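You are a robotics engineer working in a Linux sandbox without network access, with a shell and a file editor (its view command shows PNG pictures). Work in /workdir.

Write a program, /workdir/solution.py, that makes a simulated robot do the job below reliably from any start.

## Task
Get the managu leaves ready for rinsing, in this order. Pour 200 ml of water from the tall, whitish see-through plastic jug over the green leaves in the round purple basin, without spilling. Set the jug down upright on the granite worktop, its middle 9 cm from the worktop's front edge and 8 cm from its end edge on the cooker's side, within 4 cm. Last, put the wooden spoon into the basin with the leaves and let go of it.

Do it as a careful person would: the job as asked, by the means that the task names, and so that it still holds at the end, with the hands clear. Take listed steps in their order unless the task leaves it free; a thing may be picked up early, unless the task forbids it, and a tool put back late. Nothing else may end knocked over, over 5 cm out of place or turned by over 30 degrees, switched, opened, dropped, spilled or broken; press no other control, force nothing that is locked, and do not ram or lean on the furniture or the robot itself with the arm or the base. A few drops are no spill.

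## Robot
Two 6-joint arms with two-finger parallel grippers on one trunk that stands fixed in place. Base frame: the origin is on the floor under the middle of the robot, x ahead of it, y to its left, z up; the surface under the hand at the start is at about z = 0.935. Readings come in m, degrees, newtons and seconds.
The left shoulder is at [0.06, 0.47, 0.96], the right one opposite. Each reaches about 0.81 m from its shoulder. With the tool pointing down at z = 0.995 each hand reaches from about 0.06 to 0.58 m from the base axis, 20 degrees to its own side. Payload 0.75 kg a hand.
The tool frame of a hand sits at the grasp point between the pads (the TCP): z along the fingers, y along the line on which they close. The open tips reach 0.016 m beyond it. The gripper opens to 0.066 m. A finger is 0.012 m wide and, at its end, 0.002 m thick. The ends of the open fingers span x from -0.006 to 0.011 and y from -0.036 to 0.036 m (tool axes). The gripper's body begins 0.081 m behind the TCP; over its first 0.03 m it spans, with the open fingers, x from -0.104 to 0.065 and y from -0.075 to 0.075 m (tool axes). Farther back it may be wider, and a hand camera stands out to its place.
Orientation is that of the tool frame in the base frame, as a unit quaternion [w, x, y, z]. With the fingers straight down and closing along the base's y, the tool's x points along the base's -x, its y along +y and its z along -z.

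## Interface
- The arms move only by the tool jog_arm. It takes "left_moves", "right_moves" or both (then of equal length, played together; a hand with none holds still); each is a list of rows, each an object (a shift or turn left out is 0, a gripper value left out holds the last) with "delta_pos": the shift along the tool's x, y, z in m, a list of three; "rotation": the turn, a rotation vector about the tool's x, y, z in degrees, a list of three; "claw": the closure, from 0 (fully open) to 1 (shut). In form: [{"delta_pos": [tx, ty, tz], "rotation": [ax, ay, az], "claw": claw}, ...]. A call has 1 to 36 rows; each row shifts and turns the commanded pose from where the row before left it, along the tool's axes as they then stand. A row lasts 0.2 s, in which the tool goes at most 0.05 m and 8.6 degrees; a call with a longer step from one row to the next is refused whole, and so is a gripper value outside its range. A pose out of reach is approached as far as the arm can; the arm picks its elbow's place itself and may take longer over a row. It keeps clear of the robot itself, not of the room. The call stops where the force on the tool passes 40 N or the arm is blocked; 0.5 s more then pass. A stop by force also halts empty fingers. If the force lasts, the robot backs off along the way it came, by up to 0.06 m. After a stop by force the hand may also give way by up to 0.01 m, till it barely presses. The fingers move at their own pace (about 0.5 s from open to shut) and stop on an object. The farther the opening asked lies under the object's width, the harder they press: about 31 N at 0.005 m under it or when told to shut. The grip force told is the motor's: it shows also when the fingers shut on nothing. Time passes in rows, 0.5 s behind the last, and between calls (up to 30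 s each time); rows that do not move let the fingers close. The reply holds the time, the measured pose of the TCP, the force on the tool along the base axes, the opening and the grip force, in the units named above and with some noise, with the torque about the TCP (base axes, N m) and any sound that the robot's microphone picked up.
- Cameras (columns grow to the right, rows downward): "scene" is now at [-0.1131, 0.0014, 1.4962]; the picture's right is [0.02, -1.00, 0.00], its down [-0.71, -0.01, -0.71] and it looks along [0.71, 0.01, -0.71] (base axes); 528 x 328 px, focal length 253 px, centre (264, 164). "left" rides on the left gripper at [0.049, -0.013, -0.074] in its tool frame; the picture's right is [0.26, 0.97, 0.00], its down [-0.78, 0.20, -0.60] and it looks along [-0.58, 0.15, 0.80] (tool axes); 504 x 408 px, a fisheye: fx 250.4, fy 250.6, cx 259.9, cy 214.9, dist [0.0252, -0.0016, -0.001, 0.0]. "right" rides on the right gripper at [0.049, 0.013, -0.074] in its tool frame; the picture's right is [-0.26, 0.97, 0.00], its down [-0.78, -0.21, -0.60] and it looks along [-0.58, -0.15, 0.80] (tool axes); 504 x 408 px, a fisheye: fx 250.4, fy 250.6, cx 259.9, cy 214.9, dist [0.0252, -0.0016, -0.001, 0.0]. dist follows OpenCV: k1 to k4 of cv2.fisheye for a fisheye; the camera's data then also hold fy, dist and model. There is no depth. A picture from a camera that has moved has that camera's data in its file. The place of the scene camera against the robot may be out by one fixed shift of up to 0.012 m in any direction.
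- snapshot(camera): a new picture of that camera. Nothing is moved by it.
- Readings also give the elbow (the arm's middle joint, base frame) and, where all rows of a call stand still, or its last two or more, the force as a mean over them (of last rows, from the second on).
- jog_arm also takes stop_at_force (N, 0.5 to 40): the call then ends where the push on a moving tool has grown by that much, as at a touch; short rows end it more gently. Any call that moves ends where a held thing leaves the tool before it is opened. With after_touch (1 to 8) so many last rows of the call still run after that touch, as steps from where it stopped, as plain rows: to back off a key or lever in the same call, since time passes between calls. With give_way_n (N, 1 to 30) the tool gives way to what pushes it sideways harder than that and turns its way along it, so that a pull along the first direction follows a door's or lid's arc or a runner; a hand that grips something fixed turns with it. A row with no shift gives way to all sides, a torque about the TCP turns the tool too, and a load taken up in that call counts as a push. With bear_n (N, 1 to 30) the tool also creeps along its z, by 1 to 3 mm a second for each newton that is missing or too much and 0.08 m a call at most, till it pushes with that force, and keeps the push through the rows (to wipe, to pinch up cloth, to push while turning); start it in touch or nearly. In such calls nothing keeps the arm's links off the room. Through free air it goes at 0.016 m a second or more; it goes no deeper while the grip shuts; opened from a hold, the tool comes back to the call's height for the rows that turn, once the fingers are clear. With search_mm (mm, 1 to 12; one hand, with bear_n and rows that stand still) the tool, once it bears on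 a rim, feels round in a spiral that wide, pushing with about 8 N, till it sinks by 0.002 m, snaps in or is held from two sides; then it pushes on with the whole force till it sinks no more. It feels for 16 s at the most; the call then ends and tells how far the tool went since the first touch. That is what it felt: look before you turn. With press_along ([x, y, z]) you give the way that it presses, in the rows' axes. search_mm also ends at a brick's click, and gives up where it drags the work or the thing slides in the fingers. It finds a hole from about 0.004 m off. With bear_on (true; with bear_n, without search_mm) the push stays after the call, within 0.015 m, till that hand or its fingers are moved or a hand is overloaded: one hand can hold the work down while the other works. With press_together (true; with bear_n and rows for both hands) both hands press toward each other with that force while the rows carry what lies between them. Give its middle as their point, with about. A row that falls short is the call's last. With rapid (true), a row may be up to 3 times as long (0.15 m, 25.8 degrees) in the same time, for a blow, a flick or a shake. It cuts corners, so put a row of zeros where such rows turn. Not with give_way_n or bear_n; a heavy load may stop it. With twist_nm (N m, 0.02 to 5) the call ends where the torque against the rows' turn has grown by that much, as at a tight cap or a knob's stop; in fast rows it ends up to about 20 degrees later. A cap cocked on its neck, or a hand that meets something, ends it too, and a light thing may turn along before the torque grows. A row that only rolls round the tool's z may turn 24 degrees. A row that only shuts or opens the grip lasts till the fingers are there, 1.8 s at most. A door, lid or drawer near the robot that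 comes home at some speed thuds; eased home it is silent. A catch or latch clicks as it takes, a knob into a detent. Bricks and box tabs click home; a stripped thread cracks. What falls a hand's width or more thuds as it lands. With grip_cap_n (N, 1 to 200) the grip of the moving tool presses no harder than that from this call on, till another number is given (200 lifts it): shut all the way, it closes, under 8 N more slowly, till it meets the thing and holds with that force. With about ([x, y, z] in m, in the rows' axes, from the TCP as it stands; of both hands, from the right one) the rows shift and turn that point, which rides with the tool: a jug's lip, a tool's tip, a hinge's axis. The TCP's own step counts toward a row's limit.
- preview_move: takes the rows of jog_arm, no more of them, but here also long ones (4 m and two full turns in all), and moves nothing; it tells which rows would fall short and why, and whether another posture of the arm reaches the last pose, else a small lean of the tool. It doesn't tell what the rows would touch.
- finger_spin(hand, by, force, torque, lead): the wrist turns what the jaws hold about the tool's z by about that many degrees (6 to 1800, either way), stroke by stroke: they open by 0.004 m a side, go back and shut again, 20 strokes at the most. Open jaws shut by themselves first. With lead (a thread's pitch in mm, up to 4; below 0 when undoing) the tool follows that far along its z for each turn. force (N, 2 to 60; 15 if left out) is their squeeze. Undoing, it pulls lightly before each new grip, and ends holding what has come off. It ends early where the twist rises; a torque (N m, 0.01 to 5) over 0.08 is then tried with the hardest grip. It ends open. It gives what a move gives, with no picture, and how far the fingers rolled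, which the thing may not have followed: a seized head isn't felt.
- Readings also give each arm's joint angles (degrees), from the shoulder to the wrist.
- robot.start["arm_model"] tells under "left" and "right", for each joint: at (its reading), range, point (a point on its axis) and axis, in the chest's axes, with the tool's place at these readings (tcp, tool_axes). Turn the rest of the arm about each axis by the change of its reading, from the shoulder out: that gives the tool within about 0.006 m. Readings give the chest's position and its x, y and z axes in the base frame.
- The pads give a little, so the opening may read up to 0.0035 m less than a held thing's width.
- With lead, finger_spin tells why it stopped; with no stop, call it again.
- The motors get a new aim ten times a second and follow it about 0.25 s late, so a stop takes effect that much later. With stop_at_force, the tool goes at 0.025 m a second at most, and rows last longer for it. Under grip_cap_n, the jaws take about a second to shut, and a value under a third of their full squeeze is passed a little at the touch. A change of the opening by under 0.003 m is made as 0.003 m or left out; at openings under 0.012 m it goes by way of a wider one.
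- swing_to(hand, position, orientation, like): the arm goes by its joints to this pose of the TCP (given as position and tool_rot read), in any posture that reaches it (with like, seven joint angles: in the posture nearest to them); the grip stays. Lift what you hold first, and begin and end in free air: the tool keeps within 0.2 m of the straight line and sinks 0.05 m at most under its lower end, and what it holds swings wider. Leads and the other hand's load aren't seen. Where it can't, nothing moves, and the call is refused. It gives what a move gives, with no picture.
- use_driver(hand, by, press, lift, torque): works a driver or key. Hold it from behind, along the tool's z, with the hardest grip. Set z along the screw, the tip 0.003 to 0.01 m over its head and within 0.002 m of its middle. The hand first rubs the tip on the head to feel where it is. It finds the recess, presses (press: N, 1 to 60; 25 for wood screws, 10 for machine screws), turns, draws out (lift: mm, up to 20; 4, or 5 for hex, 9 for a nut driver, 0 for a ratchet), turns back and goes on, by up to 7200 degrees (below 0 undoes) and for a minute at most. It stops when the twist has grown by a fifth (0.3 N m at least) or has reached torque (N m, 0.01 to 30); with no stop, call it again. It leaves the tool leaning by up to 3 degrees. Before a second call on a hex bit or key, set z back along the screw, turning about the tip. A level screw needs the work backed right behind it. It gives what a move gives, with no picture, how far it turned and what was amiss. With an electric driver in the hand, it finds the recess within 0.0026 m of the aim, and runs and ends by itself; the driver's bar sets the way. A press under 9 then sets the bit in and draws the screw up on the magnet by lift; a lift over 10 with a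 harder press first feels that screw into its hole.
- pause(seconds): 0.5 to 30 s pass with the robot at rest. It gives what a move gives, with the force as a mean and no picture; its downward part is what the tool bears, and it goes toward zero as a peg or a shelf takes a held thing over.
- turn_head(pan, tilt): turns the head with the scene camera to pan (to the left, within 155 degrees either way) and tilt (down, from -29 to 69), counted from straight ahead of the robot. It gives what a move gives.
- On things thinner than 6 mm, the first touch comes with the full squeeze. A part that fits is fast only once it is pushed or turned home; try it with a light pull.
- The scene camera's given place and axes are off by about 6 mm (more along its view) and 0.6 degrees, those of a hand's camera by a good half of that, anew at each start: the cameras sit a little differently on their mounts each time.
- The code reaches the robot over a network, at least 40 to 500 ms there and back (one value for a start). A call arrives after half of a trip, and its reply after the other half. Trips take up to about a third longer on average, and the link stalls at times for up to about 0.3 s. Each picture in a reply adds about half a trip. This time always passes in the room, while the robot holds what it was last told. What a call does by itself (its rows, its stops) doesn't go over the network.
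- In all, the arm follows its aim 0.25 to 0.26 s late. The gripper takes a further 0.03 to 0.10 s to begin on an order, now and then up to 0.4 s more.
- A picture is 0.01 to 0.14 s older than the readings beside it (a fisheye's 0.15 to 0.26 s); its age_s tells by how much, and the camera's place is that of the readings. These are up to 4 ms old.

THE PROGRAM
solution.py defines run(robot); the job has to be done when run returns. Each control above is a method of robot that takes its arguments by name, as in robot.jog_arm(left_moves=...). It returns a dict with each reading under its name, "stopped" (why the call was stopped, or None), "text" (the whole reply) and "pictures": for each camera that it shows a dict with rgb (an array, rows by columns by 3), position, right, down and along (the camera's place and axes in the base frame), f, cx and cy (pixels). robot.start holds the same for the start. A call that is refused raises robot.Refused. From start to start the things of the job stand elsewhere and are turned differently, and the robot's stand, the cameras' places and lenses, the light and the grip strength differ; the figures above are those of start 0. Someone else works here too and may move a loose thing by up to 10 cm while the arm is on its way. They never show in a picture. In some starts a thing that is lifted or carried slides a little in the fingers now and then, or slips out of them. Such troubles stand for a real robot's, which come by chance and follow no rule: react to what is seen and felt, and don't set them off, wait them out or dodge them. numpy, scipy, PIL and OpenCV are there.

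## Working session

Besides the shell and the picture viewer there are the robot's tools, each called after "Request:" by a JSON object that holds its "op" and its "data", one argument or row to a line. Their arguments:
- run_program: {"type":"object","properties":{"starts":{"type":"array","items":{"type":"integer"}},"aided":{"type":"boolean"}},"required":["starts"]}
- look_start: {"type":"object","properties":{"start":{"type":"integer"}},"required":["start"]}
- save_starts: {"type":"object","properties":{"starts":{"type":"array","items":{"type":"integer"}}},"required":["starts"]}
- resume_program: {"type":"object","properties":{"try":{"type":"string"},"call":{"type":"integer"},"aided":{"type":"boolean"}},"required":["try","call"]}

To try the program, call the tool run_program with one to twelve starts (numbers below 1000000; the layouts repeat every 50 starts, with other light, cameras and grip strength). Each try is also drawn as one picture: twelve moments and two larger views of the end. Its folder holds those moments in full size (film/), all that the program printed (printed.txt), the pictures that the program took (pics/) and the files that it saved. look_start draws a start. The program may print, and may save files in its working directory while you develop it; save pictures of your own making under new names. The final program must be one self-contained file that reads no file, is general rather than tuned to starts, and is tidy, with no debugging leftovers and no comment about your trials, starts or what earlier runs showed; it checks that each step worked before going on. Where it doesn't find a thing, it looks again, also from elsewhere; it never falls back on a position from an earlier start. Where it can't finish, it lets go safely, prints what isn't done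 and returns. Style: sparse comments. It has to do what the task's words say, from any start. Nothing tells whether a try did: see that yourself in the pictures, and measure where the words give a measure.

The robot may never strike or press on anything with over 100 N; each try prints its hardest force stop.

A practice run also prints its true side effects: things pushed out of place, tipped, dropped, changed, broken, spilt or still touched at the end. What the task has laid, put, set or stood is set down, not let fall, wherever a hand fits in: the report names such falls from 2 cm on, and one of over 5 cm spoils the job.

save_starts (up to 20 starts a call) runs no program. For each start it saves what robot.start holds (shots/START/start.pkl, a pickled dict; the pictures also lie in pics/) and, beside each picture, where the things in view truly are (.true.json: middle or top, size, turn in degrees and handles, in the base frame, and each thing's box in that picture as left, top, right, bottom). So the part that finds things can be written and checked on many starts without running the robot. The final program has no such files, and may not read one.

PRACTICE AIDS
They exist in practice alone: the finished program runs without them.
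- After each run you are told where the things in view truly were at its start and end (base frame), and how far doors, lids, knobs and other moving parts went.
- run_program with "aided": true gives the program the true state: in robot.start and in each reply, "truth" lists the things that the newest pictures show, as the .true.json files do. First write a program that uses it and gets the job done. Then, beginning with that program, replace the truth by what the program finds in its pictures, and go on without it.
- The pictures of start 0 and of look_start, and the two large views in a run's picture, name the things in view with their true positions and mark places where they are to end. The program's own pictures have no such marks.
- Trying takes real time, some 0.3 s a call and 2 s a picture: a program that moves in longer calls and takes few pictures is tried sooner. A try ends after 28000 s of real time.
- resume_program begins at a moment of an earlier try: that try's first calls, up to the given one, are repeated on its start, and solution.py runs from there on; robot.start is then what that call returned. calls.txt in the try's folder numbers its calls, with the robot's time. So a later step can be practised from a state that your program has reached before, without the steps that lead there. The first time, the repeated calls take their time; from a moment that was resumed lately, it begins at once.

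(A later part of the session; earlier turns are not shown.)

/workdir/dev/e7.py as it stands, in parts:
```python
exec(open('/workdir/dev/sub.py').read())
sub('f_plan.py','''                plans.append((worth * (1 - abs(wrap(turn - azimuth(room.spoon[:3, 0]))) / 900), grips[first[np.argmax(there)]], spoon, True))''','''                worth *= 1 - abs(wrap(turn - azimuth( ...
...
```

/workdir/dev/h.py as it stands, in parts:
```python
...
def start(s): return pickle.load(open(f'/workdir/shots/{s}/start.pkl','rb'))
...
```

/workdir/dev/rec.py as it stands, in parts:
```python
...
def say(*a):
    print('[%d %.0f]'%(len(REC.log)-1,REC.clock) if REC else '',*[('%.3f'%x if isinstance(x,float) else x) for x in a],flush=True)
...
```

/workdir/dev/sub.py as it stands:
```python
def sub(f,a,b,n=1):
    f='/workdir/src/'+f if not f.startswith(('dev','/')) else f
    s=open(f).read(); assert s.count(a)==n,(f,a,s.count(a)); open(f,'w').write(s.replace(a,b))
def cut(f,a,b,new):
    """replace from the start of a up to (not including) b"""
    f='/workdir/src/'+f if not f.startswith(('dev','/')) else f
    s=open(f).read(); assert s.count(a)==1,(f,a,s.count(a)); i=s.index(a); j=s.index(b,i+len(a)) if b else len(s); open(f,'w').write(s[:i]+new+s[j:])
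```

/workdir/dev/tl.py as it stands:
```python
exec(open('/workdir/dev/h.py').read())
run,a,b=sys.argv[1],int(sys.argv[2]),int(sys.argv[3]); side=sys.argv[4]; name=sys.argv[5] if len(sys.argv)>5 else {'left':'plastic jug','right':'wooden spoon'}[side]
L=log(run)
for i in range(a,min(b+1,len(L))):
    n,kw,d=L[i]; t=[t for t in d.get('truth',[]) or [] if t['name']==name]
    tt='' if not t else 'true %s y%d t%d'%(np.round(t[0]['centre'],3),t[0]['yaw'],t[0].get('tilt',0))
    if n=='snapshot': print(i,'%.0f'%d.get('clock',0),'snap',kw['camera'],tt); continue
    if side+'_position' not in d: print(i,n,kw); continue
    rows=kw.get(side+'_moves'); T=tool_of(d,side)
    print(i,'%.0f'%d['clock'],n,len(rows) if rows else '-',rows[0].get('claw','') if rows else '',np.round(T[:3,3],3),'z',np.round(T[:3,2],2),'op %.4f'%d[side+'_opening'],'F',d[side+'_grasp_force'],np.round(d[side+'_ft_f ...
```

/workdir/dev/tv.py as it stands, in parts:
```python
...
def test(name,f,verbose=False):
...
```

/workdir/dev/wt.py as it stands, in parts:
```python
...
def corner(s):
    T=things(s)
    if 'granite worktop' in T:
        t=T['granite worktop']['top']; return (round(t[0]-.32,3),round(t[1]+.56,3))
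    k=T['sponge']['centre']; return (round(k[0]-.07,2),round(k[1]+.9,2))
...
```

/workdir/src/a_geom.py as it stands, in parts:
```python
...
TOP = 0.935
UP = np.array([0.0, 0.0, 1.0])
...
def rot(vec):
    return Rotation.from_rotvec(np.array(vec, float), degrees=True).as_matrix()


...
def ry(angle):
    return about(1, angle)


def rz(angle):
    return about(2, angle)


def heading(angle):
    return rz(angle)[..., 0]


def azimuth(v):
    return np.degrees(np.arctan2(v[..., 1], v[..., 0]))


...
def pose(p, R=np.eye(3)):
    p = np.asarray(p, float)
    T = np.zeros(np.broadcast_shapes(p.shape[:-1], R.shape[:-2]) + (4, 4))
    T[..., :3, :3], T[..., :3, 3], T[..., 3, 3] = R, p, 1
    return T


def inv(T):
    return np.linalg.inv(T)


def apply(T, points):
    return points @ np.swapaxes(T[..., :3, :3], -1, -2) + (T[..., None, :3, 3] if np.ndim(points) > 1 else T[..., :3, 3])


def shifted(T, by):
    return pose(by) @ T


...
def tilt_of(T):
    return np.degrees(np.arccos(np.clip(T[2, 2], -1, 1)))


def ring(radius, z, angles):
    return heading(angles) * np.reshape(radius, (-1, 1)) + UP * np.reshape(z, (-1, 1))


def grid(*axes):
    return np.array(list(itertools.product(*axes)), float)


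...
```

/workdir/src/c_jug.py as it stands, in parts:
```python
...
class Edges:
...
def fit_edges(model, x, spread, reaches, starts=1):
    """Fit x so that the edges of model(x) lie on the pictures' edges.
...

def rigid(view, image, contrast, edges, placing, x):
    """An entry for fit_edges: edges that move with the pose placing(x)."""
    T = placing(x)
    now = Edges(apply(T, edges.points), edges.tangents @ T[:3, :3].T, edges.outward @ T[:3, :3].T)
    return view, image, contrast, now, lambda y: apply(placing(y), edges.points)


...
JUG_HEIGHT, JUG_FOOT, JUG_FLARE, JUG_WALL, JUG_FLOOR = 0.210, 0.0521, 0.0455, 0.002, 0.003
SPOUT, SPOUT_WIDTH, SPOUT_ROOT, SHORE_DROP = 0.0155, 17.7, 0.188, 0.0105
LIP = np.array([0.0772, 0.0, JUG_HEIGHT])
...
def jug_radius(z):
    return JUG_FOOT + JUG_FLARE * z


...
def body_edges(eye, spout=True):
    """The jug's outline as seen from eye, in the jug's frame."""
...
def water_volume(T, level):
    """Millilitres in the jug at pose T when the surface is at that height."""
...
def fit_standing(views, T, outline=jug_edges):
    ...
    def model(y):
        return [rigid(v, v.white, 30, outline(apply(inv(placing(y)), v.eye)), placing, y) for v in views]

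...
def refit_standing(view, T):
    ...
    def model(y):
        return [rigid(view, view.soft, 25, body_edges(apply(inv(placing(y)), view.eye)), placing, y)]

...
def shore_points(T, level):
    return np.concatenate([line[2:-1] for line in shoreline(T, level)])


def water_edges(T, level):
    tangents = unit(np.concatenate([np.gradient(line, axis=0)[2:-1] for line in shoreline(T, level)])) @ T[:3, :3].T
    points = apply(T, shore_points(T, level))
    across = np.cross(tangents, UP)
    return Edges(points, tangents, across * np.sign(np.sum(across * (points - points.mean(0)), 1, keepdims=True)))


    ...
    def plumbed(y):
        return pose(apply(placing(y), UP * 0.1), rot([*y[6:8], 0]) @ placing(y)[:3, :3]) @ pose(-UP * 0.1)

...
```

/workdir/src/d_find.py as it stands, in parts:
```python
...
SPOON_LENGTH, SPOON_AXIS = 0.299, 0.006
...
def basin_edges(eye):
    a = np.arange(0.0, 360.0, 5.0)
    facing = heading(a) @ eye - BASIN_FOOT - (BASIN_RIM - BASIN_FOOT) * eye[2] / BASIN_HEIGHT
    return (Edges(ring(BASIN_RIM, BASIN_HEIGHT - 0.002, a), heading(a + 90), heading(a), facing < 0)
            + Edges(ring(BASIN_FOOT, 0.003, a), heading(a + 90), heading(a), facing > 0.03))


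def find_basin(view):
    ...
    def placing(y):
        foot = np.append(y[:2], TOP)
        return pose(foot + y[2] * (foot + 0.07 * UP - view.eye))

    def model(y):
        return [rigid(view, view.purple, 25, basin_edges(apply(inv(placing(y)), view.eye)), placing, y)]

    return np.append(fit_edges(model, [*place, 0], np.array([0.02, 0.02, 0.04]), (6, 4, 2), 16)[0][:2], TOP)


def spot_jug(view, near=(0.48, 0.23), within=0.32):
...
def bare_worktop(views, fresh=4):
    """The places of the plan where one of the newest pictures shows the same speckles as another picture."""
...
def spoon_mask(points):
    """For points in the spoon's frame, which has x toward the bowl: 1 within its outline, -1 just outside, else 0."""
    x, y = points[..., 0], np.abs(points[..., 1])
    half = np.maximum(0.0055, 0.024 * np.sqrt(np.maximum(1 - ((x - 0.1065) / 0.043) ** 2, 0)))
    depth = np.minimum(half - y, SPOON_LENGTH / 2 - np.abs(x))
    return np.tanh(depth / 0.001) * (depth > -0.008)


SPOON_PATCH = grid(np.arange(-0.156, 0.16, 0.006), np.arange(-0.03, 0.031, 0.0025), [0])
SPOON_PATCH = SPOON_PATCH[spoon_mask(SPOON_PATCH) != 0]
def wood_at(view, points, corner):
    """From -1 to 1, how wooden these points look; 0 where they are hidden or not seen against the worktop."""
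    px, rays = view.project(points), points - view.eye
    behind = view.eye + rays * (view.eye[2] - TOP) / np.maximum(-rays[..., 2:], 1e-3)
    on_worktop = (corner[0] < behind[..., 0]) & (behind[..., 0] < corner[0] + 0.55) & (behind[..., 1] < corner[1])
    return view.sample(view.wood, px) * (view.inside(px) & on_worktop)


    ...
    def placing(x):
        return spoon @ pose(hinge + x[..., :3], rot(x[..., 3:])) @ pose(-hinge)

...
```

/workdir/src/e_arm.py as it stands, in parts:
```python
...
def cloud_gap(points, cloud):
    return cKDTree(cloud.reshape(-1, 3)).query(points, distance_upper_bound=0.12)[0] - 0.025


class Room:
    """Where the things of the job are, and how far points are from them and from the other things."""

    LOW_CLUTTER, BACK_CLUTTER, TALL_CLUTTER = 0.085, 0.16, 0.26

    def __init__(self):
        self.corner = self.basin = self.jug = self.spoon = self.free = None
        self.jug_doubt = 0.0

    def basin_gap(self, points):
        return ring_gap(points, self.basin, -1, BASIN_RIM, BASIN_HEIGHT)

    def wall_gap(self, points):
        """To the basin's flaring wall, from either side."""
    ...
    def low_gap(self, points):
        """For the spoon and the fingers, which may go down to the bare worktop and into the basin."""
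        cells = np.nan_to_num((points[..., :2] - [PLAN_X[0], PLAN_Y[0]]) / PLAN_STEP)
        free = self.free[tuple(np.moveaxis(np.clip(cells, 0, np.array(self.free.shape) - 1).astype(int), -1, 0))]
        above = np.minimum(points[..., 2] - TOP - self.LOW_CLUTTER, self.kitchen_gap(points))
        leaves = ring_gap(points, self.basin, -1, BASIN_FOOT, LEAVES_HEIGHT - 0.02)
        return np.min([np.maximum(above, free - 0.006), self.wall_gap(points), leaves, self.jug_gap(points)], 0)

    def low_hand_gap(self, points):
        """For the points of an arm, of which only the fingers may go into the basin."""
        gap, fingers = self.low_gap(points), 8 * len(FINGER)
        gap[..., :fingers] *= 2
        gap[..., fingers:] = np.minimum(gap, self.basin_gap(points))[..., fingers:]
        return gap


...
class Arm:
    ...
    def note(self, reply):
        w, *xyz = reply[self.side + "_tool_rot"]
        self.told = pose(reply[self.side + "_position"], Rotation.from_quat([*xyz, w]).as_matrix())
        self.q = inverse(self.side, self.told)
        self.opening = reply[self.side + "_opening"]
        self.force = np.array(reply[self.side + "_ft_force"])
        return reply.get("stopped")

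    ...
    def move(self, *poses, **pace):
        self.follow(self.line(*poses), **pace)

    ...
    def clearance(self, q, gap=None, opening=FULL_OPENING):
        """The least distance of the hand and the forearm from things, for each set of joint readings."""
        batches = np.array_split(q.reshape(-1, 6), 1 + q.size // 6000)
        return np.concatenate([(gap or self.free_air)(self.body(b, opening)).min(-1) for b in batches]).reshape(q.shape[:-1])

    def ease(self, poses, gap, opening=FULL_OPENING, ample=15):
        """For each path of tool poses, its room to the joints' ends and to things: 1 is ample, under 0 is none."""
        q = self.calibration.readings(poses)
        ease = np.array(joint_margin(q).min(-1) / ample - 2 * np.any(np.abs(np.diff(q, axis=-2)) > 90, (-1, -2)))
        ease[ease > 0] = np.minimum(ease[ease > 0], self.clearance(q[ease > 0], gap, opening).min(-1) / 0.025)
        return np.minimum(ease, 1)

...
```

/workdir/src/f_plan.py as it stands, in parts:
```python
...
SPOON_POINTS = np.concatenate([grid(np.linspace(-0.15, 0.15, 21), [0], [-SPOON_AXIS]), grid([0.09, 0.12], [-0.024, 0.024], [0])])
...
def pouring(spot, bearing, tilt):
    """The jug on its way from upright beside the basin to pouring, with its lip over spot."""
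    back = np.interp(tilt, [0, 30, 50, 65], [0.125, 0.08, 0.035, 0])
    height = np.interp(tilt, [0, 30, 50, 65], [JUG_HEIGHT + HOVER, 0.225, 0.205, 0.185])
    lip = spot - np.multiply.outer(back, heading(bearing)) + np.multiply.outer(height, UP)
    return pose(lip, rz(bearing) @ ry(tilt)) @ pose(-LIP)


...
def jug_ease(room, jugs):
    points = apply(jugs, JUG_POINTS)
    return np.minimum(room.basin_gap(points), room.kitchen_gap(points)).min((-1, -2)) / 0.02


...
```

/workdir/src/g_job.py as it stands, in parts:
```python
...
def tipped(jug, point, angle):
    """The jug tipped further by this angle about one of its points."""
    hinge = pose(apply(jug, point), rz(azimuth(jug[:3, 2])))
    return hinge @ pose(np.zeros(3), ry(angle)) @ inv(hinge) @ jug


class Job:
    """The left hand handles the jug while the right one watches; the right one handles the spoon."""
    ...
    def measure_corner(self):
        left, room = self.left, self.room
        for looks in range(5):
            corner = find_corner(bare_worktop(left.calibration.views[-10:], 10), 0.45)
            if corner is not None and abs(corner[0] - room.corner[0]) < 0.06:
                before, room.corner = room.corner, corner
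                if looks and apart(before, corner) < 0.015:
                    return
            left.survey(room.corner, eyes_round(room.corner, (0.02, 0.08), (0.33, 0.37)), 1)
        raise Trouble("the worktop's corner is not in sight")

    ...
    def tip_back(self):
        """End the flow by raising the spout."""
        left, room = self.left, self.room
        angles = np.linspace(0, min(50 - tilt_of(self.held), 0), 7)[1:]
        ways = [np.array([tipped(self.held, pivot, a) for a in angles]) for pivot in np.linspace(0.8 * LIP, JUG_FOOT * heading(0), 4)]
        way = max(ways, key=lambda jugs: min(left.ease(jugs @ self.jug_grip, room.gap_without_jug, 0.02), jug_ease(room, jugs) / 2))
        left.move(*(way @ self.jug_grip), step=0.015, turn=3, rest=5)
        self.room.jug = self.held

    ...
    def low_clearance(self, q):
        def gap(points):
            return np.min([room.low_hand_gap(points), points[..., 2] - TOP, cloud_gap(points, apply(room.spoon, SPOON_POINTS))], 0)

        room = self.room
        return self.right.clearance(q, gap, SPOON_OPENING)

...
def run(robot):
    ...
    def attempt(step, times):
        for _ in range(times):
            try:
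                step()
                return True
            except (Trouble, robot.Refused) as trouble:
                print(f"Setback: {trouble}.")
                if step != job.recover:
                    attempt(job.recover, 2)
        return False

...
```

```bash
cd /workdir; cat > /tmp/e.py <<'P'
exec(open('dev/sub.py').read())
sub('e_arm.py','''        self.force = np.array(reply[self.side + "_ft_force"])
''','')
sub('g_job.py','except (Trouble, robot.Refused) as trouble:','except (Trouble, robot.Refused, ValueError) as trouble:')
P
python3 /tmp/e.py; awk 'length>125 {print FILENAME":"FNR": "$0}' src/*.py
```

```text
src/c_jug.py:9:         self.points, self.tangents, self.outward = (np.broadcast_to(a, points.shape)[keep] for a in (points, tangents, outward))
src/c_jug.py:76:     hits = np.split(np.any((misses < 1.2) & (np.vstack(strength) > 0.2), 1), np.cumsum([len(found) for found in offsets])[:-1])
src/c_jug.py:184:     x, shares = fit_edges(model, [*T[:2, 3], azimuth(T[:3, 0]), 0, 0, 0], np.array([0.02, 0.02, 10, 0.001, 0.2, 0.2]), (6, 4, 3, 2))
src/c_jug.py:218:     changes = grid(np.arange(-0.008, 0.009, 0.004), [0], np.arange(-0.024, 0.009, 0.004), [0], range(-6, 13, 3), range(-21, 22, 3))
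src/c_jug.py:227:     return water_volume(T, apply(T, ring(jug_radius(SPOUT_ROOT) - JUG_WALL, SPOUT_ROOT, np.arange(-30, 31, 5.0)))[:, 2].min())
src/c_jug.py:271:                 (view, view.tint, 10, water_edges(placing(y), y[8]), lambda z: apply(placing(z), shore_points(plumbed(z), z[8])))]
src/d_find.py:135:     return sum(wood_at(view, apply(spoons, SPOON_PATCH), corner) for view in views) @ spoon_mask(SPOON_PATCH) / len(SPOON_PATCH)
src/e_arm.py:66:         parts = [(0, 0.115 + self.jug_doubt)] if self.jug_doubt else [(0, 0.063), (0.06, 0.02), (-0.075, 0.015), (-0.1, 0.015)]
src/e_arm.py:88:         free = bare_worktop(views) | np.all(np.abs(apply(inv(self.spoon), places)) < [SPOON_LENGTH / 2 + 0.015, 0.035, 0.02], -1)
src/e_arm.py:208:             vias = self.q + chance.uniform(0, 0.3, (count, 2, 1)) * [[1], [-1]] * (goal - self.q) + [[0], [1]] * (goal - self.q)
src/e_arm.py:223:         for part in np.split(path, np.unique(np.searchsorted(length[:-1], np.arange(0.1, length[-1] - 0.03, 0.1)) + 1)) if check else [path]:
src/f_plan.py:7: SPOON_POINTS = np.concatenate([grid(np.linspace(-0.15, 0.15, 21), [0], [-SPOON_AXIS]), grid([0.09, 0.12], [-0.024, 0.024], [0])])
src/f_plan.py:66:     offsets = [(0.035, 0), (0.035, 0.02), (0.035, 0.04), (0.06, 0), (0.06, 0.02), (0.06, 0.04), (0.085, 0), (0.075, 0.035), (0.055, 0.06)]
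src/f_plan.py:88:     swerve, rise, dip, delay = grid((0, 0.05), (0, 0.03, 0.06, 0.1, 0.15), range(0, 25, 6), (0.6, 1, 2, 3, 5)).T[..., None, None]
src/f_plan.py:97:         hands = pose(start[:3, 3] + t * (end - start)[:3, 3] + arch * (swerve * outward + rise * UP), rot(t * turn) @ start[:3, :3]) @ grip
src/f_plan.py:179:         gap = np.min([room.low_gap(points).min(-1) + spare, points[..., 2].min(-1) - TOP, spoons[..., 0, 3] - room.corner[0] - 0.025,
src/f_plan.py:202:         for x, y, turn in grid(np.arange(0.06, 0.23, 0.04), np.arange(-0.09, 0.1, 0.03), (-30, -15, 0, 15, 30, 165, 180, 195)):
src/g_job.py:269:         self.left.move(*(pouring(spot, bearing, np.linspace(now, to, 2 + int(abs(to - now) / 5))[1:]) @ self.jug_grip), **pace)
src/g_job.py:275:         ways = [np.array([tipped(self.held, pivot, a) for a in angles]) for pivot in np.linspace(0.8 * LIP, JUG_FOOT * heading(0), 4)]
src/g_job.py:276:         way = max(ways, key=lambda jugs: min(left.ease(jugs @ self.jug_grip, room.gap_without_jug, 0.02), jug_ease(room, jugs) / 2))
src/g_job.py:409:             return np.min([room.low_hand_gap(points), points[..., 2] - TOP, cloud_gap(points, apply(room.spoon, SPOON_POINTS))], 0)
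```

```bash
cd /workdir; cat > /tmp/e.py <<'P'
exec(open('dev/sub.py').read())
sub('c_jug.py','''        self.points, self.tangents, self.outward = (np.broadcast_to(a, points.shape)[keep] for a in (points, tangents, outward))
''','''        self.points, self.tangents, self.outward = (a[keep] for a in np.broadcast_arrays(points, tangents, outward))
''')
sub('c_jug.py','''    hits = np.split(np.any((misses < 1.2) & (np.vstack(strength) > 0.2), 1), np.cumsum([len(found) for found in offsets])[:-1])
''','''    hits = np.any((misses < 1.2) & (np.vstack(strength) > 0.2), 1)
    hits = np.split(hits, np.cumsum([len(found) for found in offsets])[:-1])
''')
sub('c_jug.py','''    x, shares = fit_edges(model, [*T[:2, 3], azimuth(T[:3, 0]), 0, 0, 0], np.array([0.02, 0.02, 10, 0.001, 0.2, 0.2]), (6, 4, 3, 2))
''','''    spread = np.array([0.02, 0.02, 10, 0.001, 0.2, 0.2])
    x, shares = fit_edges(model, [*T[:2, 3], azimuth(T[:3, 0]), 0, 0, 0], spread, (6, 4, 3, 2))
''')
sub('c_jug.py','''    changes = grid(np.arange(-0.008, 0.009, 0.004), [0], np.arange(-0.024, 0.009, 0.004), [0], range(-6, 13, 3), range(-21, 22, 3))
    jugs = T @ hinge @ pose(changes[:, :3], rz(changes[:, 5]) @ ry(changes[:, 4])) @ inv(hinge)
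''','''    slides = grid(range(-8, 9, 4), [0], range(-24, 9, 4), range(-6, 13, 3), range(-21, 22, 3))
    jugs = T @ hinge @ pose(slides[:, :3] / 1000, rz(slides[:, 4]) @ ry(slides[:, 3])) @ inv(hinge)
''')
sub('c_jug.py','''    return water_volume(T, apply(T, ring(jug_radius(SPOUT_ROOT) - JUG_WALL, SPOUT_ROOT, np.arange(-30, 31, 5.0)))[:, 2].min())
''','''    root = ring(jug_radius(SPOUT_ROOT) - JUG_WALL, SPOUT_ROOT, np.arange(-30, 31, 5.0))
    return water_volume(T, apply(T, root)[:, 2].min())
''')
sub('c_jug.py','''    def model(y):
        return [rigid(view, view.soft, 25, body_edges(apply(inv(placing(y)), view.eye)), placing, y),
                (view, view.tint, 10, water_edges(placing(y), y[8]), lambda z: apply(placing(z), shore_points(plumbed(z), z[8])))]

    x, shares = fit_edges(model, [0] * 8 + [level], np.array([0.005] * 3 + [2.0] * 3 + [0.5] * 2 + [0.01]), (5, 3, 2, 2), 32)
''','''    def shore(y):
        return apply(placing(y), shore_points(plumbed(y), y[8]))

    def model(y):
        return [rigid(view, view.soft, 25, body_edges, placing, y),
                (view, view.tint, 10, water_edges(placing(y), y[8]), shore)]

    spread = np.array([0.005] * 3 + [2.0] * 3 + [0.5] * 2 + [0.01])
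    x, shares = fit_edges(model, [0] * 8 + [level], spread, (5, 3, 2, 2), 32)
''')
sub('c_jug.py','''def rigid(view, image, contrast, edges, placing, x):
    """An entry for fit_edges: edges that move with the pose placing(x)."""
    T = placing(x)
''','''def rigid(view, image, contrast, outline, placing, x):
    """An entry for fit_edges: the outline of a thing at the pose placing(x)."""
    T = placing(x)
    edges = outline(apply(inv(T), view.eye))
''')
sub('c_jug.py','outline(apply(inv(placing(y)), v.eye)), placing','outline, placing')
sub('c_jug.py','body_edges(apply(inv(placing(y)), view.eye)), placing','body_edges, placing',2)
sub('d_find.py','basin_edges(apply(inv(placing(y)), view.eye)), placing','basin_edges, placing')
sub('d_find.py','''    return sum(wood_at(view, apply(spoons, SPOON_PATCH), corner) for view in views) @ spoon_mask(SPOON_PATCH) / len(SPOON_PATCH)
''','''    wood = sum(wood_at(view, apply(spoons, SPOON_PATCH), corner) for view in views)
    return wood @ spoon_mask(SPOON_PATCH) / len(SPOON_PATCH)
''')
sub('e_arm.py','''        parts = [(0, 0.115 + self.jug_doubt)] if self.jug_doubt else [(0, 0.063), (0.06, 0.02), (-0.075, 0.015), (-0.1, 0.015)]
''','''        parts = [(0, 0.115 + self.jug_doubt)] if self.jug_doubt else self.JUG_PARTS
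''')
sub('e_arm.py','''    LOW_CLUTTER, BACK_CLUTTER, TALL_CLUTTER = 0.085, 0.16, 0.26
''','''    LOW_CLUTTER, BACK_CLUTTER, TALL_CLUTTER = 0.085, 0.16, 0.26
    JUG_PARTS = [(0, 0.063), (0.06, 0.02), (-0.075, 0.015), (-0.1, 0.015)]
''')
sub('e_arm.py','''        free = bare_worktop(views) | np.all(np.abs(apply(inv(self.spoon), places)) < [SPOON_LENGTH / 2 + 0.015, 0.035, 0.02], -1)
''','''        free = np.all(np.abs(apply(inv(self.spoon), places)) < [SPOON_LENGTH / 2 + 0.015, 0.035, 0.02], -1)
        free |= bare_worktop(views)
''')
sub('e_arm.py','''            vias = self.q + chance.uniform(0, 0.3, (count, 2, 1)) * [[1], [-1]] * (goal - self.q) + [[0], [1]] * (goal - self.q)
''','''            vias = self.q + (chance.uniform(0, 0.3, (count, 2, 1)) * [[1], [-1]] + [[0], [1]]) * (goal - self.q)
''')
sub('e_arm.py','''        for part in np.split(path, np.unique(np.searchsorted(length[:-1], np.arange(0.1, length[-1] - 0.03, 0.1)) + 1)) if check else [path]:
''','''        halts = np.unique(np.searchsorted(length[:-1], np.arange(0.1, length[-1] - 0.03, 0.1)) + 1)
        for part in np.split(path, halts) if check else [path]:
''')
sub('f_plan.py','''SPOON_POINTS = np.concatenate([grid(np.linspace(-0.15, 0.15, 21), [0], [-SPOON_AXIS]), grid([0.09, 0.12], [-0.024, 0.024], [0])])
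''','''SPOON_POINTS = np.concatenate([grid(np.linspace(-0.15, 0.15, 21), [0], [-SPOON_AXIS]),
                               grid([0.09, 0.12], [-0.024, 0.024], [0])])
''')
sub('f_plan.py','''    offsets = [(0.035, 0), (0.035, 0.02), (0.035, 0.04), (0.06, 0), (0.06, 0.02), (0.06, 0.04), (0.085, 0), (0.075, 0.035), (0.055, 0.06)]
''','''    offsets = [*grid((0.035, 0.06), (0, 0.02, 0.04)), (0.085, 0), (0.075, 0.035), (0.055, 0.06)]
''')
sub('f_plan.py','''    swerve, rise, dip, delay = grid((0, 0.05), (0, 0.03, 0.06, 0.1, 0.15), range(0, 25, 6), (0.6, 1, 2, 3, 5)).T[..., None, None]
''','''    choices = grid((0, 0.05), (0, 0.03, 0.06, 0.1, 0.15), range(0, 25, 6), (0.6, 1, 2, 3, 5))
    swerve, rise, dip, delay = choices.T[..., None, None]
''')
sub('f_plan.py','''        hands = pose(start[:3, 3] + t * (end - start)[:3, 3] + arch * (swerve * outward + rise * UP), rot(t * turn) @ start[:3, :3]) @ grip
''','''        places = start[:3, 3] + t * (end - start)[:3, 3] + arch * (swerve * outward + rise * UP)
        hands = pose(places, rot(t * turn) @ start[:3, :3]) @ grip
''')
sub('f_plan.py','''        gap = np.min([room.low_gap(points).min(-1) + spare, points[..., 2].min(-1) - TOP, spoons[..., 0, 3] - room.corner[0] - 0.025,
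                      arm.clearance(paths[free], room.low_hand_gap, 0.012)], 0)
''','''        gap = np.min([room.low_gap(points).min(-1) + spare, points[..., 2].min(-1) - TOP,
                      spoons[..., 0, 3] - room.corner[0] - 0.025, arm.clearance(paths[free], room.low_hand_gap, 0.012)], 0)
''')
sub('f_plan.py','''        for x, y, turn in grid(np.arange(0.06, 0.23, 0.04), np.arange(-0.09, 0.1, 0.03), (-30, -15, 0, 15, 30, 165, 180, 195)):
''','''        turns = (-30, -15, 0, 15, 30, 165, 180, 195)
        for x, y, turn in grid(np.arange(0.06, 0.23, 0.04), np.arange(-0.09, 0.1, 0.03), turns):
''')
sub('g_job.py','''        self.left.move(*(pouring(spot, bearing, np.linspace(now, to, 2 + int(abs(to - now) / 5))[1:]) @ self.jug_grip), **pace)
''','''        tilts = np.linspace(now, to, 2 + int(abs(to - now) / 5))[1:]
        self.left.move(*(pouring(spot, bearing, tilts) @ self.jug_grip), **pace)
''')
cut('g_job.py','''        left, room = self.left, self.room
        angles = np.linspace(0, min(50''','''        left.move(*(way @''','''        def ease(jugs):
            return min(left.ease(jugs @ self.jug_grip, room.gap_without_jug, 0.02), jug_ease(room, jugs) / 2)

        left, room = self.left, self.room
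        angles = np.linspace(0, min(50 - tilt_of(self.held), 0), 7)[1:]
        pivots = np.linspace(0.8 * LIP, JUG_FOOT * heading(0), 4)
        way = max((np.array([tipped(self.held, pivot, angle) for angle in angles]) for pivot in pivots), key=ease)
''')
cut('g_job.py','''            return np.min([room.low_hand_gap(points)''','''        return self.right.clearance(q, gap''','''            return np.min([self.room.low_hand_gap(points), points[..., 2] - TOP, cloud_gap(points, spoon)], 0)

        spoon = apply(self.room.spoon, SPOON_POINTS)
''')
P
python3 /tmp/e.py; grep -n "rigid(" dev/standing.py dev/hooks.py; awk 'length>125 {print FILENAME":"FNR": "$0}' src/*.py
cat > dev/x_movejug.py <<'P'
_ci=Job.close_in; FAKED=[]
def _ci2(s,take,opening,stand_off):
    if not FAKED:
        FAKED.append(1); d=np.array([.0,.06,0]) if s.room.jug[1,3]<s.room.corner[1]-.1 else np.array([-.05,.02,0]); say('fake shift',d)
        s.room.jug=shifted(s.room.jug,d); take=shifted(take,d)
    return _ci(s,take,opening,stand_off)
Job.close_in=_ci2
P
dev/build.sh dev/x_movejug.py; python3 /dev/stdin <<'P'
exec(open('/workdir/dev/tv.py').read()); test('now',read_water)
P
```

```text
1936 solution.py
now pre rms 7.0 max 18 post rms 7.9 share [0.61 0.7  0.81 0.88] tot [200 199 203 207 198 209 215 209 209 207 219 204 216 207 222 209]
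```

Request:
{"op": "run_program", "data": {
  "starts": [26,38,32],
  "aided": true
}}

```text
start 26: the program ran to its end; ended at 469 s after 242 calls; force stops 0; side effects: none; picture: runs/029_start26/film.png
truly, at the start (base frame, m): plastic jug middle [0.515, 0.314, 1.041], turned -170.0 degrees; purple basin middle [0.424, 0.047, 0.993], turned -180.0 degrees; granite worktop top [0.56, -0.18, 0.935], turned -180.0 degrees; wooden spoon middle [0.516, -0.222, 0.943], turned -175.0 degrees; enamel mug middle [0.35, -0.4, 0.975], turned -140.0 degrees; sponge middle [0.31, -0.52, 0.951]; enamel mug middle [0.48, -0.38, 0.975], turned -60.0 degrees; cereal bowl middle [0.36, -0.66, 0.969], turned -180.0 degrees; kettle switch middle [0.533, -0.647, 0.973], turned to 0.0 degrees (shut 0.0, open 14.0); kettle lid middle [0.631, -0.595, 1.15], turned to -0.0 degrees (shut 0.0, open 82.0); kettle middle [0.63, -0.623, 1.049], turned -90.0 degrees; kettle base middle [0.63, -0.592, 0.946], turned -90.0 degrees; top counter drawer middle [0.487, -0.472, 0.765], slid to 0.0 (shut 0.0, open 0.4)
truly, at the end (base frame, m): plastic jug middle [0.33, 0.307, 1.041], turned -81.0 degrees; purple basin middle [0.424, 0.047, 0.993], turned -180.0 degrees; granite worktop top [0.56, -0.18, 0.935], turned -180.0 degrees; wooden spoon middle [0.44, 0.016, 1.022], turned 121.0 degrees; sponge middle [0.31, -0.52, 0.951]; enamel mug middle [0.35, -0.4, 0.975], turned -140.0 degrees; enamel mug middle [0.48, -0.38, 0.975], turned -60.0 degrees; cereal bowl middle [0.36, -0.66, 0.969], turned -180.0 degrees; kettle switch middle [0.533, -0.647, 0.973], turned to 0.0 degrees (shut 0.0, open 14.0); kettle lid middle [0.631, -0.595, 1.15], turned to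 -0.0 degrees (shut 0.0, open 82.0); kettle middle [0.63, -0.623, 1.049], turned -90.0 degrees; kettle base middle [0.63, -0.592, 0.946], turned -90.0 degrees; top counter drawer middle [0.487, -0.472, 0.765], slid to 0.0 (shut 0.0, open 0.4)
truly, parts that move: kettle switch turns from 0 (shut) to 14 (open) degrees: 0 at the start, 0 to 0 on the way, 0 at the end; kettle lid turns from 0 (shut) to 82 (open) degrees: -0 at the start, -0 to -0 on the way, -0 at the end; top counter drawer slides from 0 (shut) to 400 (open) mm: 0 at the start, 0 to 0 on the way, 0 at the end
[28 59] find_jug (0.4957 0.3127 0.9397 y-169.0 t0.3) need0 true(0.499 0.311 0.935 y-170 t0) water 355
[31 66] look_round corner [0.242 0.382] L [-3.  0.  1.] R [-0.  2.  0. -1.]
[33 66] fake shift [-0.05  0.02  0.  ]
Setback: the jug at its known place is not seen.
[44 93] find_jug (0.4970 0.3118 0.9385 y155.4 t0.2) need1 true(0.499 0.311 0.935 y-170 t0) water None
[52 114] find_jug (0.4977 0.3116 0.9383 y-169.1 t0.1) need0 true(0.499 0.311 0.935 y-170 t0) water 354
[59 131] find_jug (0.4977 0.3115 0.9378 y-168.9 t0.1) need0 true(0.499 0.311 0.935 y-170 t0) water None
[62 131] find_basin None
[94 169] find_basin None
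[96 171] find_basin None
[98 173] find_basin None
[102 186] plan_carry 1.00 top 0.06 roll 6
[149 275] tip_back full 341 poured 203 65.3:335 67.9:344 69.5:347 69.6:339 71.8:344 72.8:324 74.6:281 75.9:237 77.9:184 78.8:154 78.9:150 79.1:139 79.1:138
[169 312] find_jug (0.3321 0.2882 0.9389 y-81.2 t0.1) need0 true(0.333 0.291 0.935 y-81 t0) water None
[183 342] plan_spoon r (a-0.01 l0 r0 f1) (0.4220 -0.1905 0.9410 y165.0 t0.0)
[203 389] lay_spoon b165 roll 0
[218 410] plan_spoon r (a-0.01 l20 r0 f0) None
[239 467] lay_spoon b120 roll -30
[242 468] wood_in_basin 52.4 cm2
Done: about 203 ml poured, the jug at its place, the spoon in the basin.
[242 468] end cpu 91.712

start 38: the program ran to its end; ended at 482 s after 254 calls; force stops 0; side effects: none; picture: runs/029_start38/film.png
truly, at the start (base frame, m): plastic jug middle [0.415, 0.31, 1.041], turned 1.0 degrees; purple basin middle [0.411, 0.043, 0.993], turned -99.0 degrees; granite worktop top [0.61, -0.13, 0.935], turned -180.0 degrees; wooden spoon middle [0.441, -0.216, 0.943], turned 179.0 degrees; sponge middle [0.36, -0.47, 0.951]; enamel mug middle [0.4, -0.35, 0.975], turned -140.0 degrees; cereal bowl middle [0.41, -0.61, 0.969], turned -180.0 degrees; enamel mug middle [0.53, -0.33, 0.975], turned -60.0 degrees; kettle switch middle [0.583, -0.597, 0.973], turned to 0.0 degrees (shut 0.0, open 14.0); kettle lid middle [0.681, -0.545, 1.15], turned to -0.0 degrees (shut 0.0, open 82.0); kettle middle [0.68, -0.573, 1.049], turned -90.0 degrees; kettle base middle [0.68, -0.542, 0.946], turned -90.0 degrees
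truly, at the end (base frame, m): plastic jug middle [0.38, 0.356, 1.041], turned -61.0 degrees; purple basin middle [0.411, 0.043, 0.993], turned -99.0 degrees; granite worktop top [0.61, -0.13, 0.935], turned -180.0 degrees; wooden spoon middle [0.38, 0.065, 1.023], turned -36.0 degrees; sponge middle [0.36, -0.47, 0.951]; enamel mug middle [0.4, -0.35, 0.975], turned -140.0 degrees; cereal bowl middle [0.41, -0.61, 0.969], turned -180.0 degrees; enamel mug middle [0.53, -0.33, 0.975], turned -60.0 degrees; kettle switch middle [0.583, -0.597, 0.973], turned to 0.0 degrees (shut 0.0, open 14.0); kettle lid middle [0.681, -0.545, 1.15], turned to -0.0 degrees (shut 0.0, open 82.0); kettle middle [0.68, -0.573, 1.049], turned -90.0 degrees; kettle base middle [0.68, -0.542, 0.946], turned -90.0 degrees
truly, parts that move: kettle switch turns from 0 (shut) to 14 (open) degrees: 0 at the start, 0 to 0 on the way, 0 at the end; kettle lid turns from 0 (shut) to 82 (open) degrees: -0 at the start, -0 to -0 on the way, -0 at the end; top counter drawer slides from 0 (shut) to 400 (open) mm: 0 at the start, 0 to 0 on the way, 0 at the end
[24 52] find_jug (0.4355 0.3101 0.9387 y2.3 t0.0) need0 true(0.432 0.310 0.935 y1 t0) water 367
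[27 58] look_round corner [0.296 0.434] L [-3. -0. -1.] R [ 1. -4. -1. -3.]
[29 58] plan_turn 0.84 (0.4355 0.3101 0.9600 y-47.7 t0.0)
[29 58] fake shift [0.   0.06 0.  ]
Setback: the jug at its known place is not seen.
[39 77] find_jug (0.4353 0.3094 0.9395 y1.9 t0.2) need0 true(0.432 0.310 0.935 y1 t0) water 364
[50 103] find_jug (0.4349 0.3102 0.9396 y2.3 t0.1) need0 true(0.432 0.310 0.935 y1 t0) water 367
[53 103] plan_turn 0.84 (0.4349 0.3102 0.9600 y-47.7 t0.0)
[87 158] find_jug (0.4408 0.3199 0.9393 y-52.5 t0.2) need0 true(0.439 0.320 0.935 y-54 t0) water 367
[162 274] tip_back full 370 poured 212 64.7:362 68.3:379 69.1:362 68.7:378 70.9:375 72.3:349 73.6:306 75.8:249 77.5:201 78.3:178 78.4:175 78.7:160 78.8:156
[182 316] find_jug (0.3896 0.3402 0.9399 y-60.1 t0.1) need0 true(0.388 0.341 0.935 y-61 t0) water 170
[196 351] plan_spoon r (a0.03 l-50 r0 f1) (0.4360 -0.1841 0.9410 y180.0 t0.0)
[211 389] STOPPED stopped in row 1 (right hand): the held thing left the tool; the commanded pose is now the measured one
Setback: the right hand was stopped: stopped in row 1 (right hand): the held thing left the tool; the commanded pose is now the measured one.
[228 421] plan_spoon r (a-0.01 l10 r14 f0) None
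[251 481] lay_spoon b-36 roll 15
[254 482] wood_in_basin 44.6 cm2
Done: about 212 ml poured, the jug at its place, the spoon in the basin.
[254 482] end cpu 95.831

start 32: the program ran to its end; ended at 458 s after 213 calls; force stops 1, the hardest at 40 N; side effects: none; picture: runs/029_start32/film.png
truly, at the start (base frame, m): plastic jug middle [0.528, 0.22, 1.041], turned 180.0 degrees; purple basin middle [0.493, 0.004, 0.993], turned 4.0 degrees; granite worktop top [0.66, -0.23, 0.935], turned -180.0 degrees; wooden spoon middle [0.549, -0.299, 0.943], turned 3.0 degrees; enamel mug middle [0.45, -0.45, 0.975], turned -140.0 degrees; sponge middle [0.41, -0.57, 0.951]; enamel mug middle [0.58, -0.43, 0.975], turned -60.0 degrees; cereal bowl middle [0.46, -0.71, 0.969], turned -180.0 degrees; kettle switch middle [0.633, -0.697, 0.973], turned to 0.0 degrees (shut 0.0, open 14.0)
truly, at the end (base frame, m): plastic jug middle [0.43, 0.255, 1.041], turned -90.0 degrees; purple basin middle [0.493, 0.004, 0.993], turned 4.0 degrees; granite worktop top [0.66, -0.23, 0.935], turned -180.0 degrees; wooden spoon middle [0.46, -0.039, 1.026], turned 47.0 degrees; enamel mug middle [0.45, -0.45, 0.975], turned -140.0 degrees; sponge middle [0.41, -0.57, 0.951]; enamel mug middle [0.58, -0.43, 0.975], turned -60.0 degrees; cereal bowl middle [0.46, -0.71, 0.969], turned -180.0 degrees; kettle switch middle [0.633, -0.697, 0.973], turned to 0.0 degrees (shut 0.0, open 14.0)
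truly, parts that move: kettle switch turns from 0 (shut) to 14 (open) degrees: 0 at the start, 0 to 0 on the way, 0 at the end; kettle lid turns from 0 (shut) to 82 (open) degrees: -0 at the start, -0 to -0 on the way, -0 at the end; top counter drawer slides from 0 (shut) to 400 (open) mm: 0 at the start, 0 to 0 on the way, 0 at the end
[32 73] find_jug (0.5103 0.2200 0.9372 y-180.0 t0.1) need0 true(0.511 0.220 0.935 y180 t0) water 325
[35 80] look_round corner [0.342 0.334] L [-0.  0. -1.] R [-1.  2.  1. -1.]
[37 80] fake shift [0.   0.06 0.  ]
Setback: the jug at its known place is not seen.
[47 104] find_jug (0.5100 0.2202 0.9380 y179.9 t0.1) need0 true(0.511 0.220 0.935 y180 t0) water 329
[56 126] find_jug (0.5102 0.2199 0.9378 y180.0 t0.1) need0 true(0.511 0.220 0.935 y180 t0) water None
[83 165] plan_carry 1.00 top 0.09 roll 12
[84 166] STOPPED stopped in row 4 (left hand): the force on the tool passed its limit at 40 N (the readings are from after the stop); the commanded pose is now the measured one
Setback: the left hand was stopped: stopped in row 4 (left hand): the force on the tool passed its limit at 40 N (the readings are from after the stop); the commanded pose is now the measured one.
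[86 170] tip_back full None poured 0 
[88 172] plan_carry 1.00 top 0.09 roll 12
[132 262] tip_back full 320 poured 201 63.6:329 66.9:316 69.6:320 70.8:317 72.3:325 73.4:299 75.5:244 77.5:195 78.7:147 78.8:143 80.0:122 80.3:117
[152 303] find_jug (0.4299 0.2374 0.9384 y-90.7 t0.2) need0 true(0.430 0.238 0.935 y-90 t0) water None
[166 336] plan_spoon r (a0.03 l10 r-14 f1) (0.4820 -0.2677 0.9410 y-15.0 t0.0)
Setback: the spoon is not where it was.
[188 400] find_spoon (0.4909 -0.2611 0.9410 y3.9 t0.0) off [ 8.  0. -2.] tilt 0
[188 400] plan_spoon r (a-0.01 l40 r0 f0) None
[210 456] lay_spoon b48 roll 0
[213 457] wood_in_basin 44.0 cm2
Done: about 201 ml poured, the jug at its place, the spoon in the basin.
[213 457] end cpu 92.658
```

```bash
cd /workdir && ls && ls runs | tail -12 && python3 dev/tl.py 029_start32 76 92 left
```

```text
__pycache__
dev
pics
runs
shots
solution.py
src
start0
027_start33
027_start53
027_start6
028_start19
028_start22
028_start24
028_start31
028_start39
028_start52
029_start26
029_start32
029_start38
76 154 jog_arm 6  [0.614 0.219 1.105] z [-0.   -0.99 -0.13] op 0.0379 F 0.0 [-8.  1. -5.]   true [0.528 0.22  1.041] y180 t0
77 155 jog_arm 1  [0.615 0.219 1.106] z [ 0.   -0.99 -0.13] op 0.0379 F 0.1 [-3.  1. -0.]   true [0.528 0.22  1.041] y180 t0
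78 156 jog_arm 1  [0.615 0.218 1.101] z [ 0.   -0.99 -0.13] op 0.0379 F 0.0 [5. 1. 3.]   true [0.528 0.22  1.041] y180 t0
79 158 jog_arm 3 1.0 [0.615 0.218 1.101] z [ 0.01 -0.99 -0.13] op 0.0132 F 25.3 [-4.  1.  1.]   true [0.529 0.22  1.041] y-180 t0
80 161 jog_arm 12  [0.617 0.217 1.134] z [ 0.01 -0.99 -0.14] op 0.0132 F 25.9 [-30.   2. -12.]   true [0.534 0.22  1.07 ] y-180 t3
81 0 snap right true [0.534 0.22  1.07 ] y-180 t3
82 0 snap scene true [0.534 0.22  1.07 ] y-180 t3
83 165 jog_arm -  [0.617 0.217 1.134] z [ 0.01 -0.99 -0.14] op 0.0132 F 25.8 [-24.   2. -10.]   true [0.534 0.22  1.07 ] y180 t3
84 166 jog_arm 29  [0.625 0.222 1.103] z [ 0.05 -0.99 -0.16] op 0.0132 F 25.9 [-27.   2.  -8.] stopped in row 4 (left hand): the force on the tool passed i  true [0.54  0.222 1.042] y-177 t1
85 168 jog_arm 3 1.0 [0.625 0.222 1.103] z [ 0.05 -0.99 -0.16] op 0.0130 F 25.9 [-26.   3.  -7.]   true [0.54  0.222 1.042] y-178 t1
86 170 jog_arm 6  [0.625 0.222 1.103] z [ 0.05 -0.99 -0.16] op 0.0130 F 26.3 [-23.   2.  -6.]   true [0.54  0.222 1.042] y-178 t1
87 0 snap scene true [0.54  0.222 1.042] y-178 t1
88 172 jog_arm -  [0.625 0.222 1.103] z [ 0.05 -0.99 -0.16] op 0.0130 F 26.1 [-5.  2. -1.]   true [0.54  0.222 1.042] y-178 t1
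89 179 jog_arm 29  [0.553 0.328 1.146] z [ 0.85 -0.37 -0.38] op 0.0127 F 26.3 [  4.   0. -11.]   true [0.512 0.253 1.09 ] y-110 t9
90 186 jog_arm 31  [0.504 0.341 1.12 ] z [ 0.98 -0.04 -0.18] op 0.0125 F 26.0 [6. 0. 2.]   true [0.493 0.257 1.063] y-94 t2
91 0 snap scene true [0.493 0.257 1.063] y-94 t2
92 190 jog_arm 15  [0.503 0.321 1.175] z [ 0.99  0.02 -0.14] op 0.0125 F 25.8 [-3.  3. -8.]   true [0.497 0.26  1.095] y-93 t19
```

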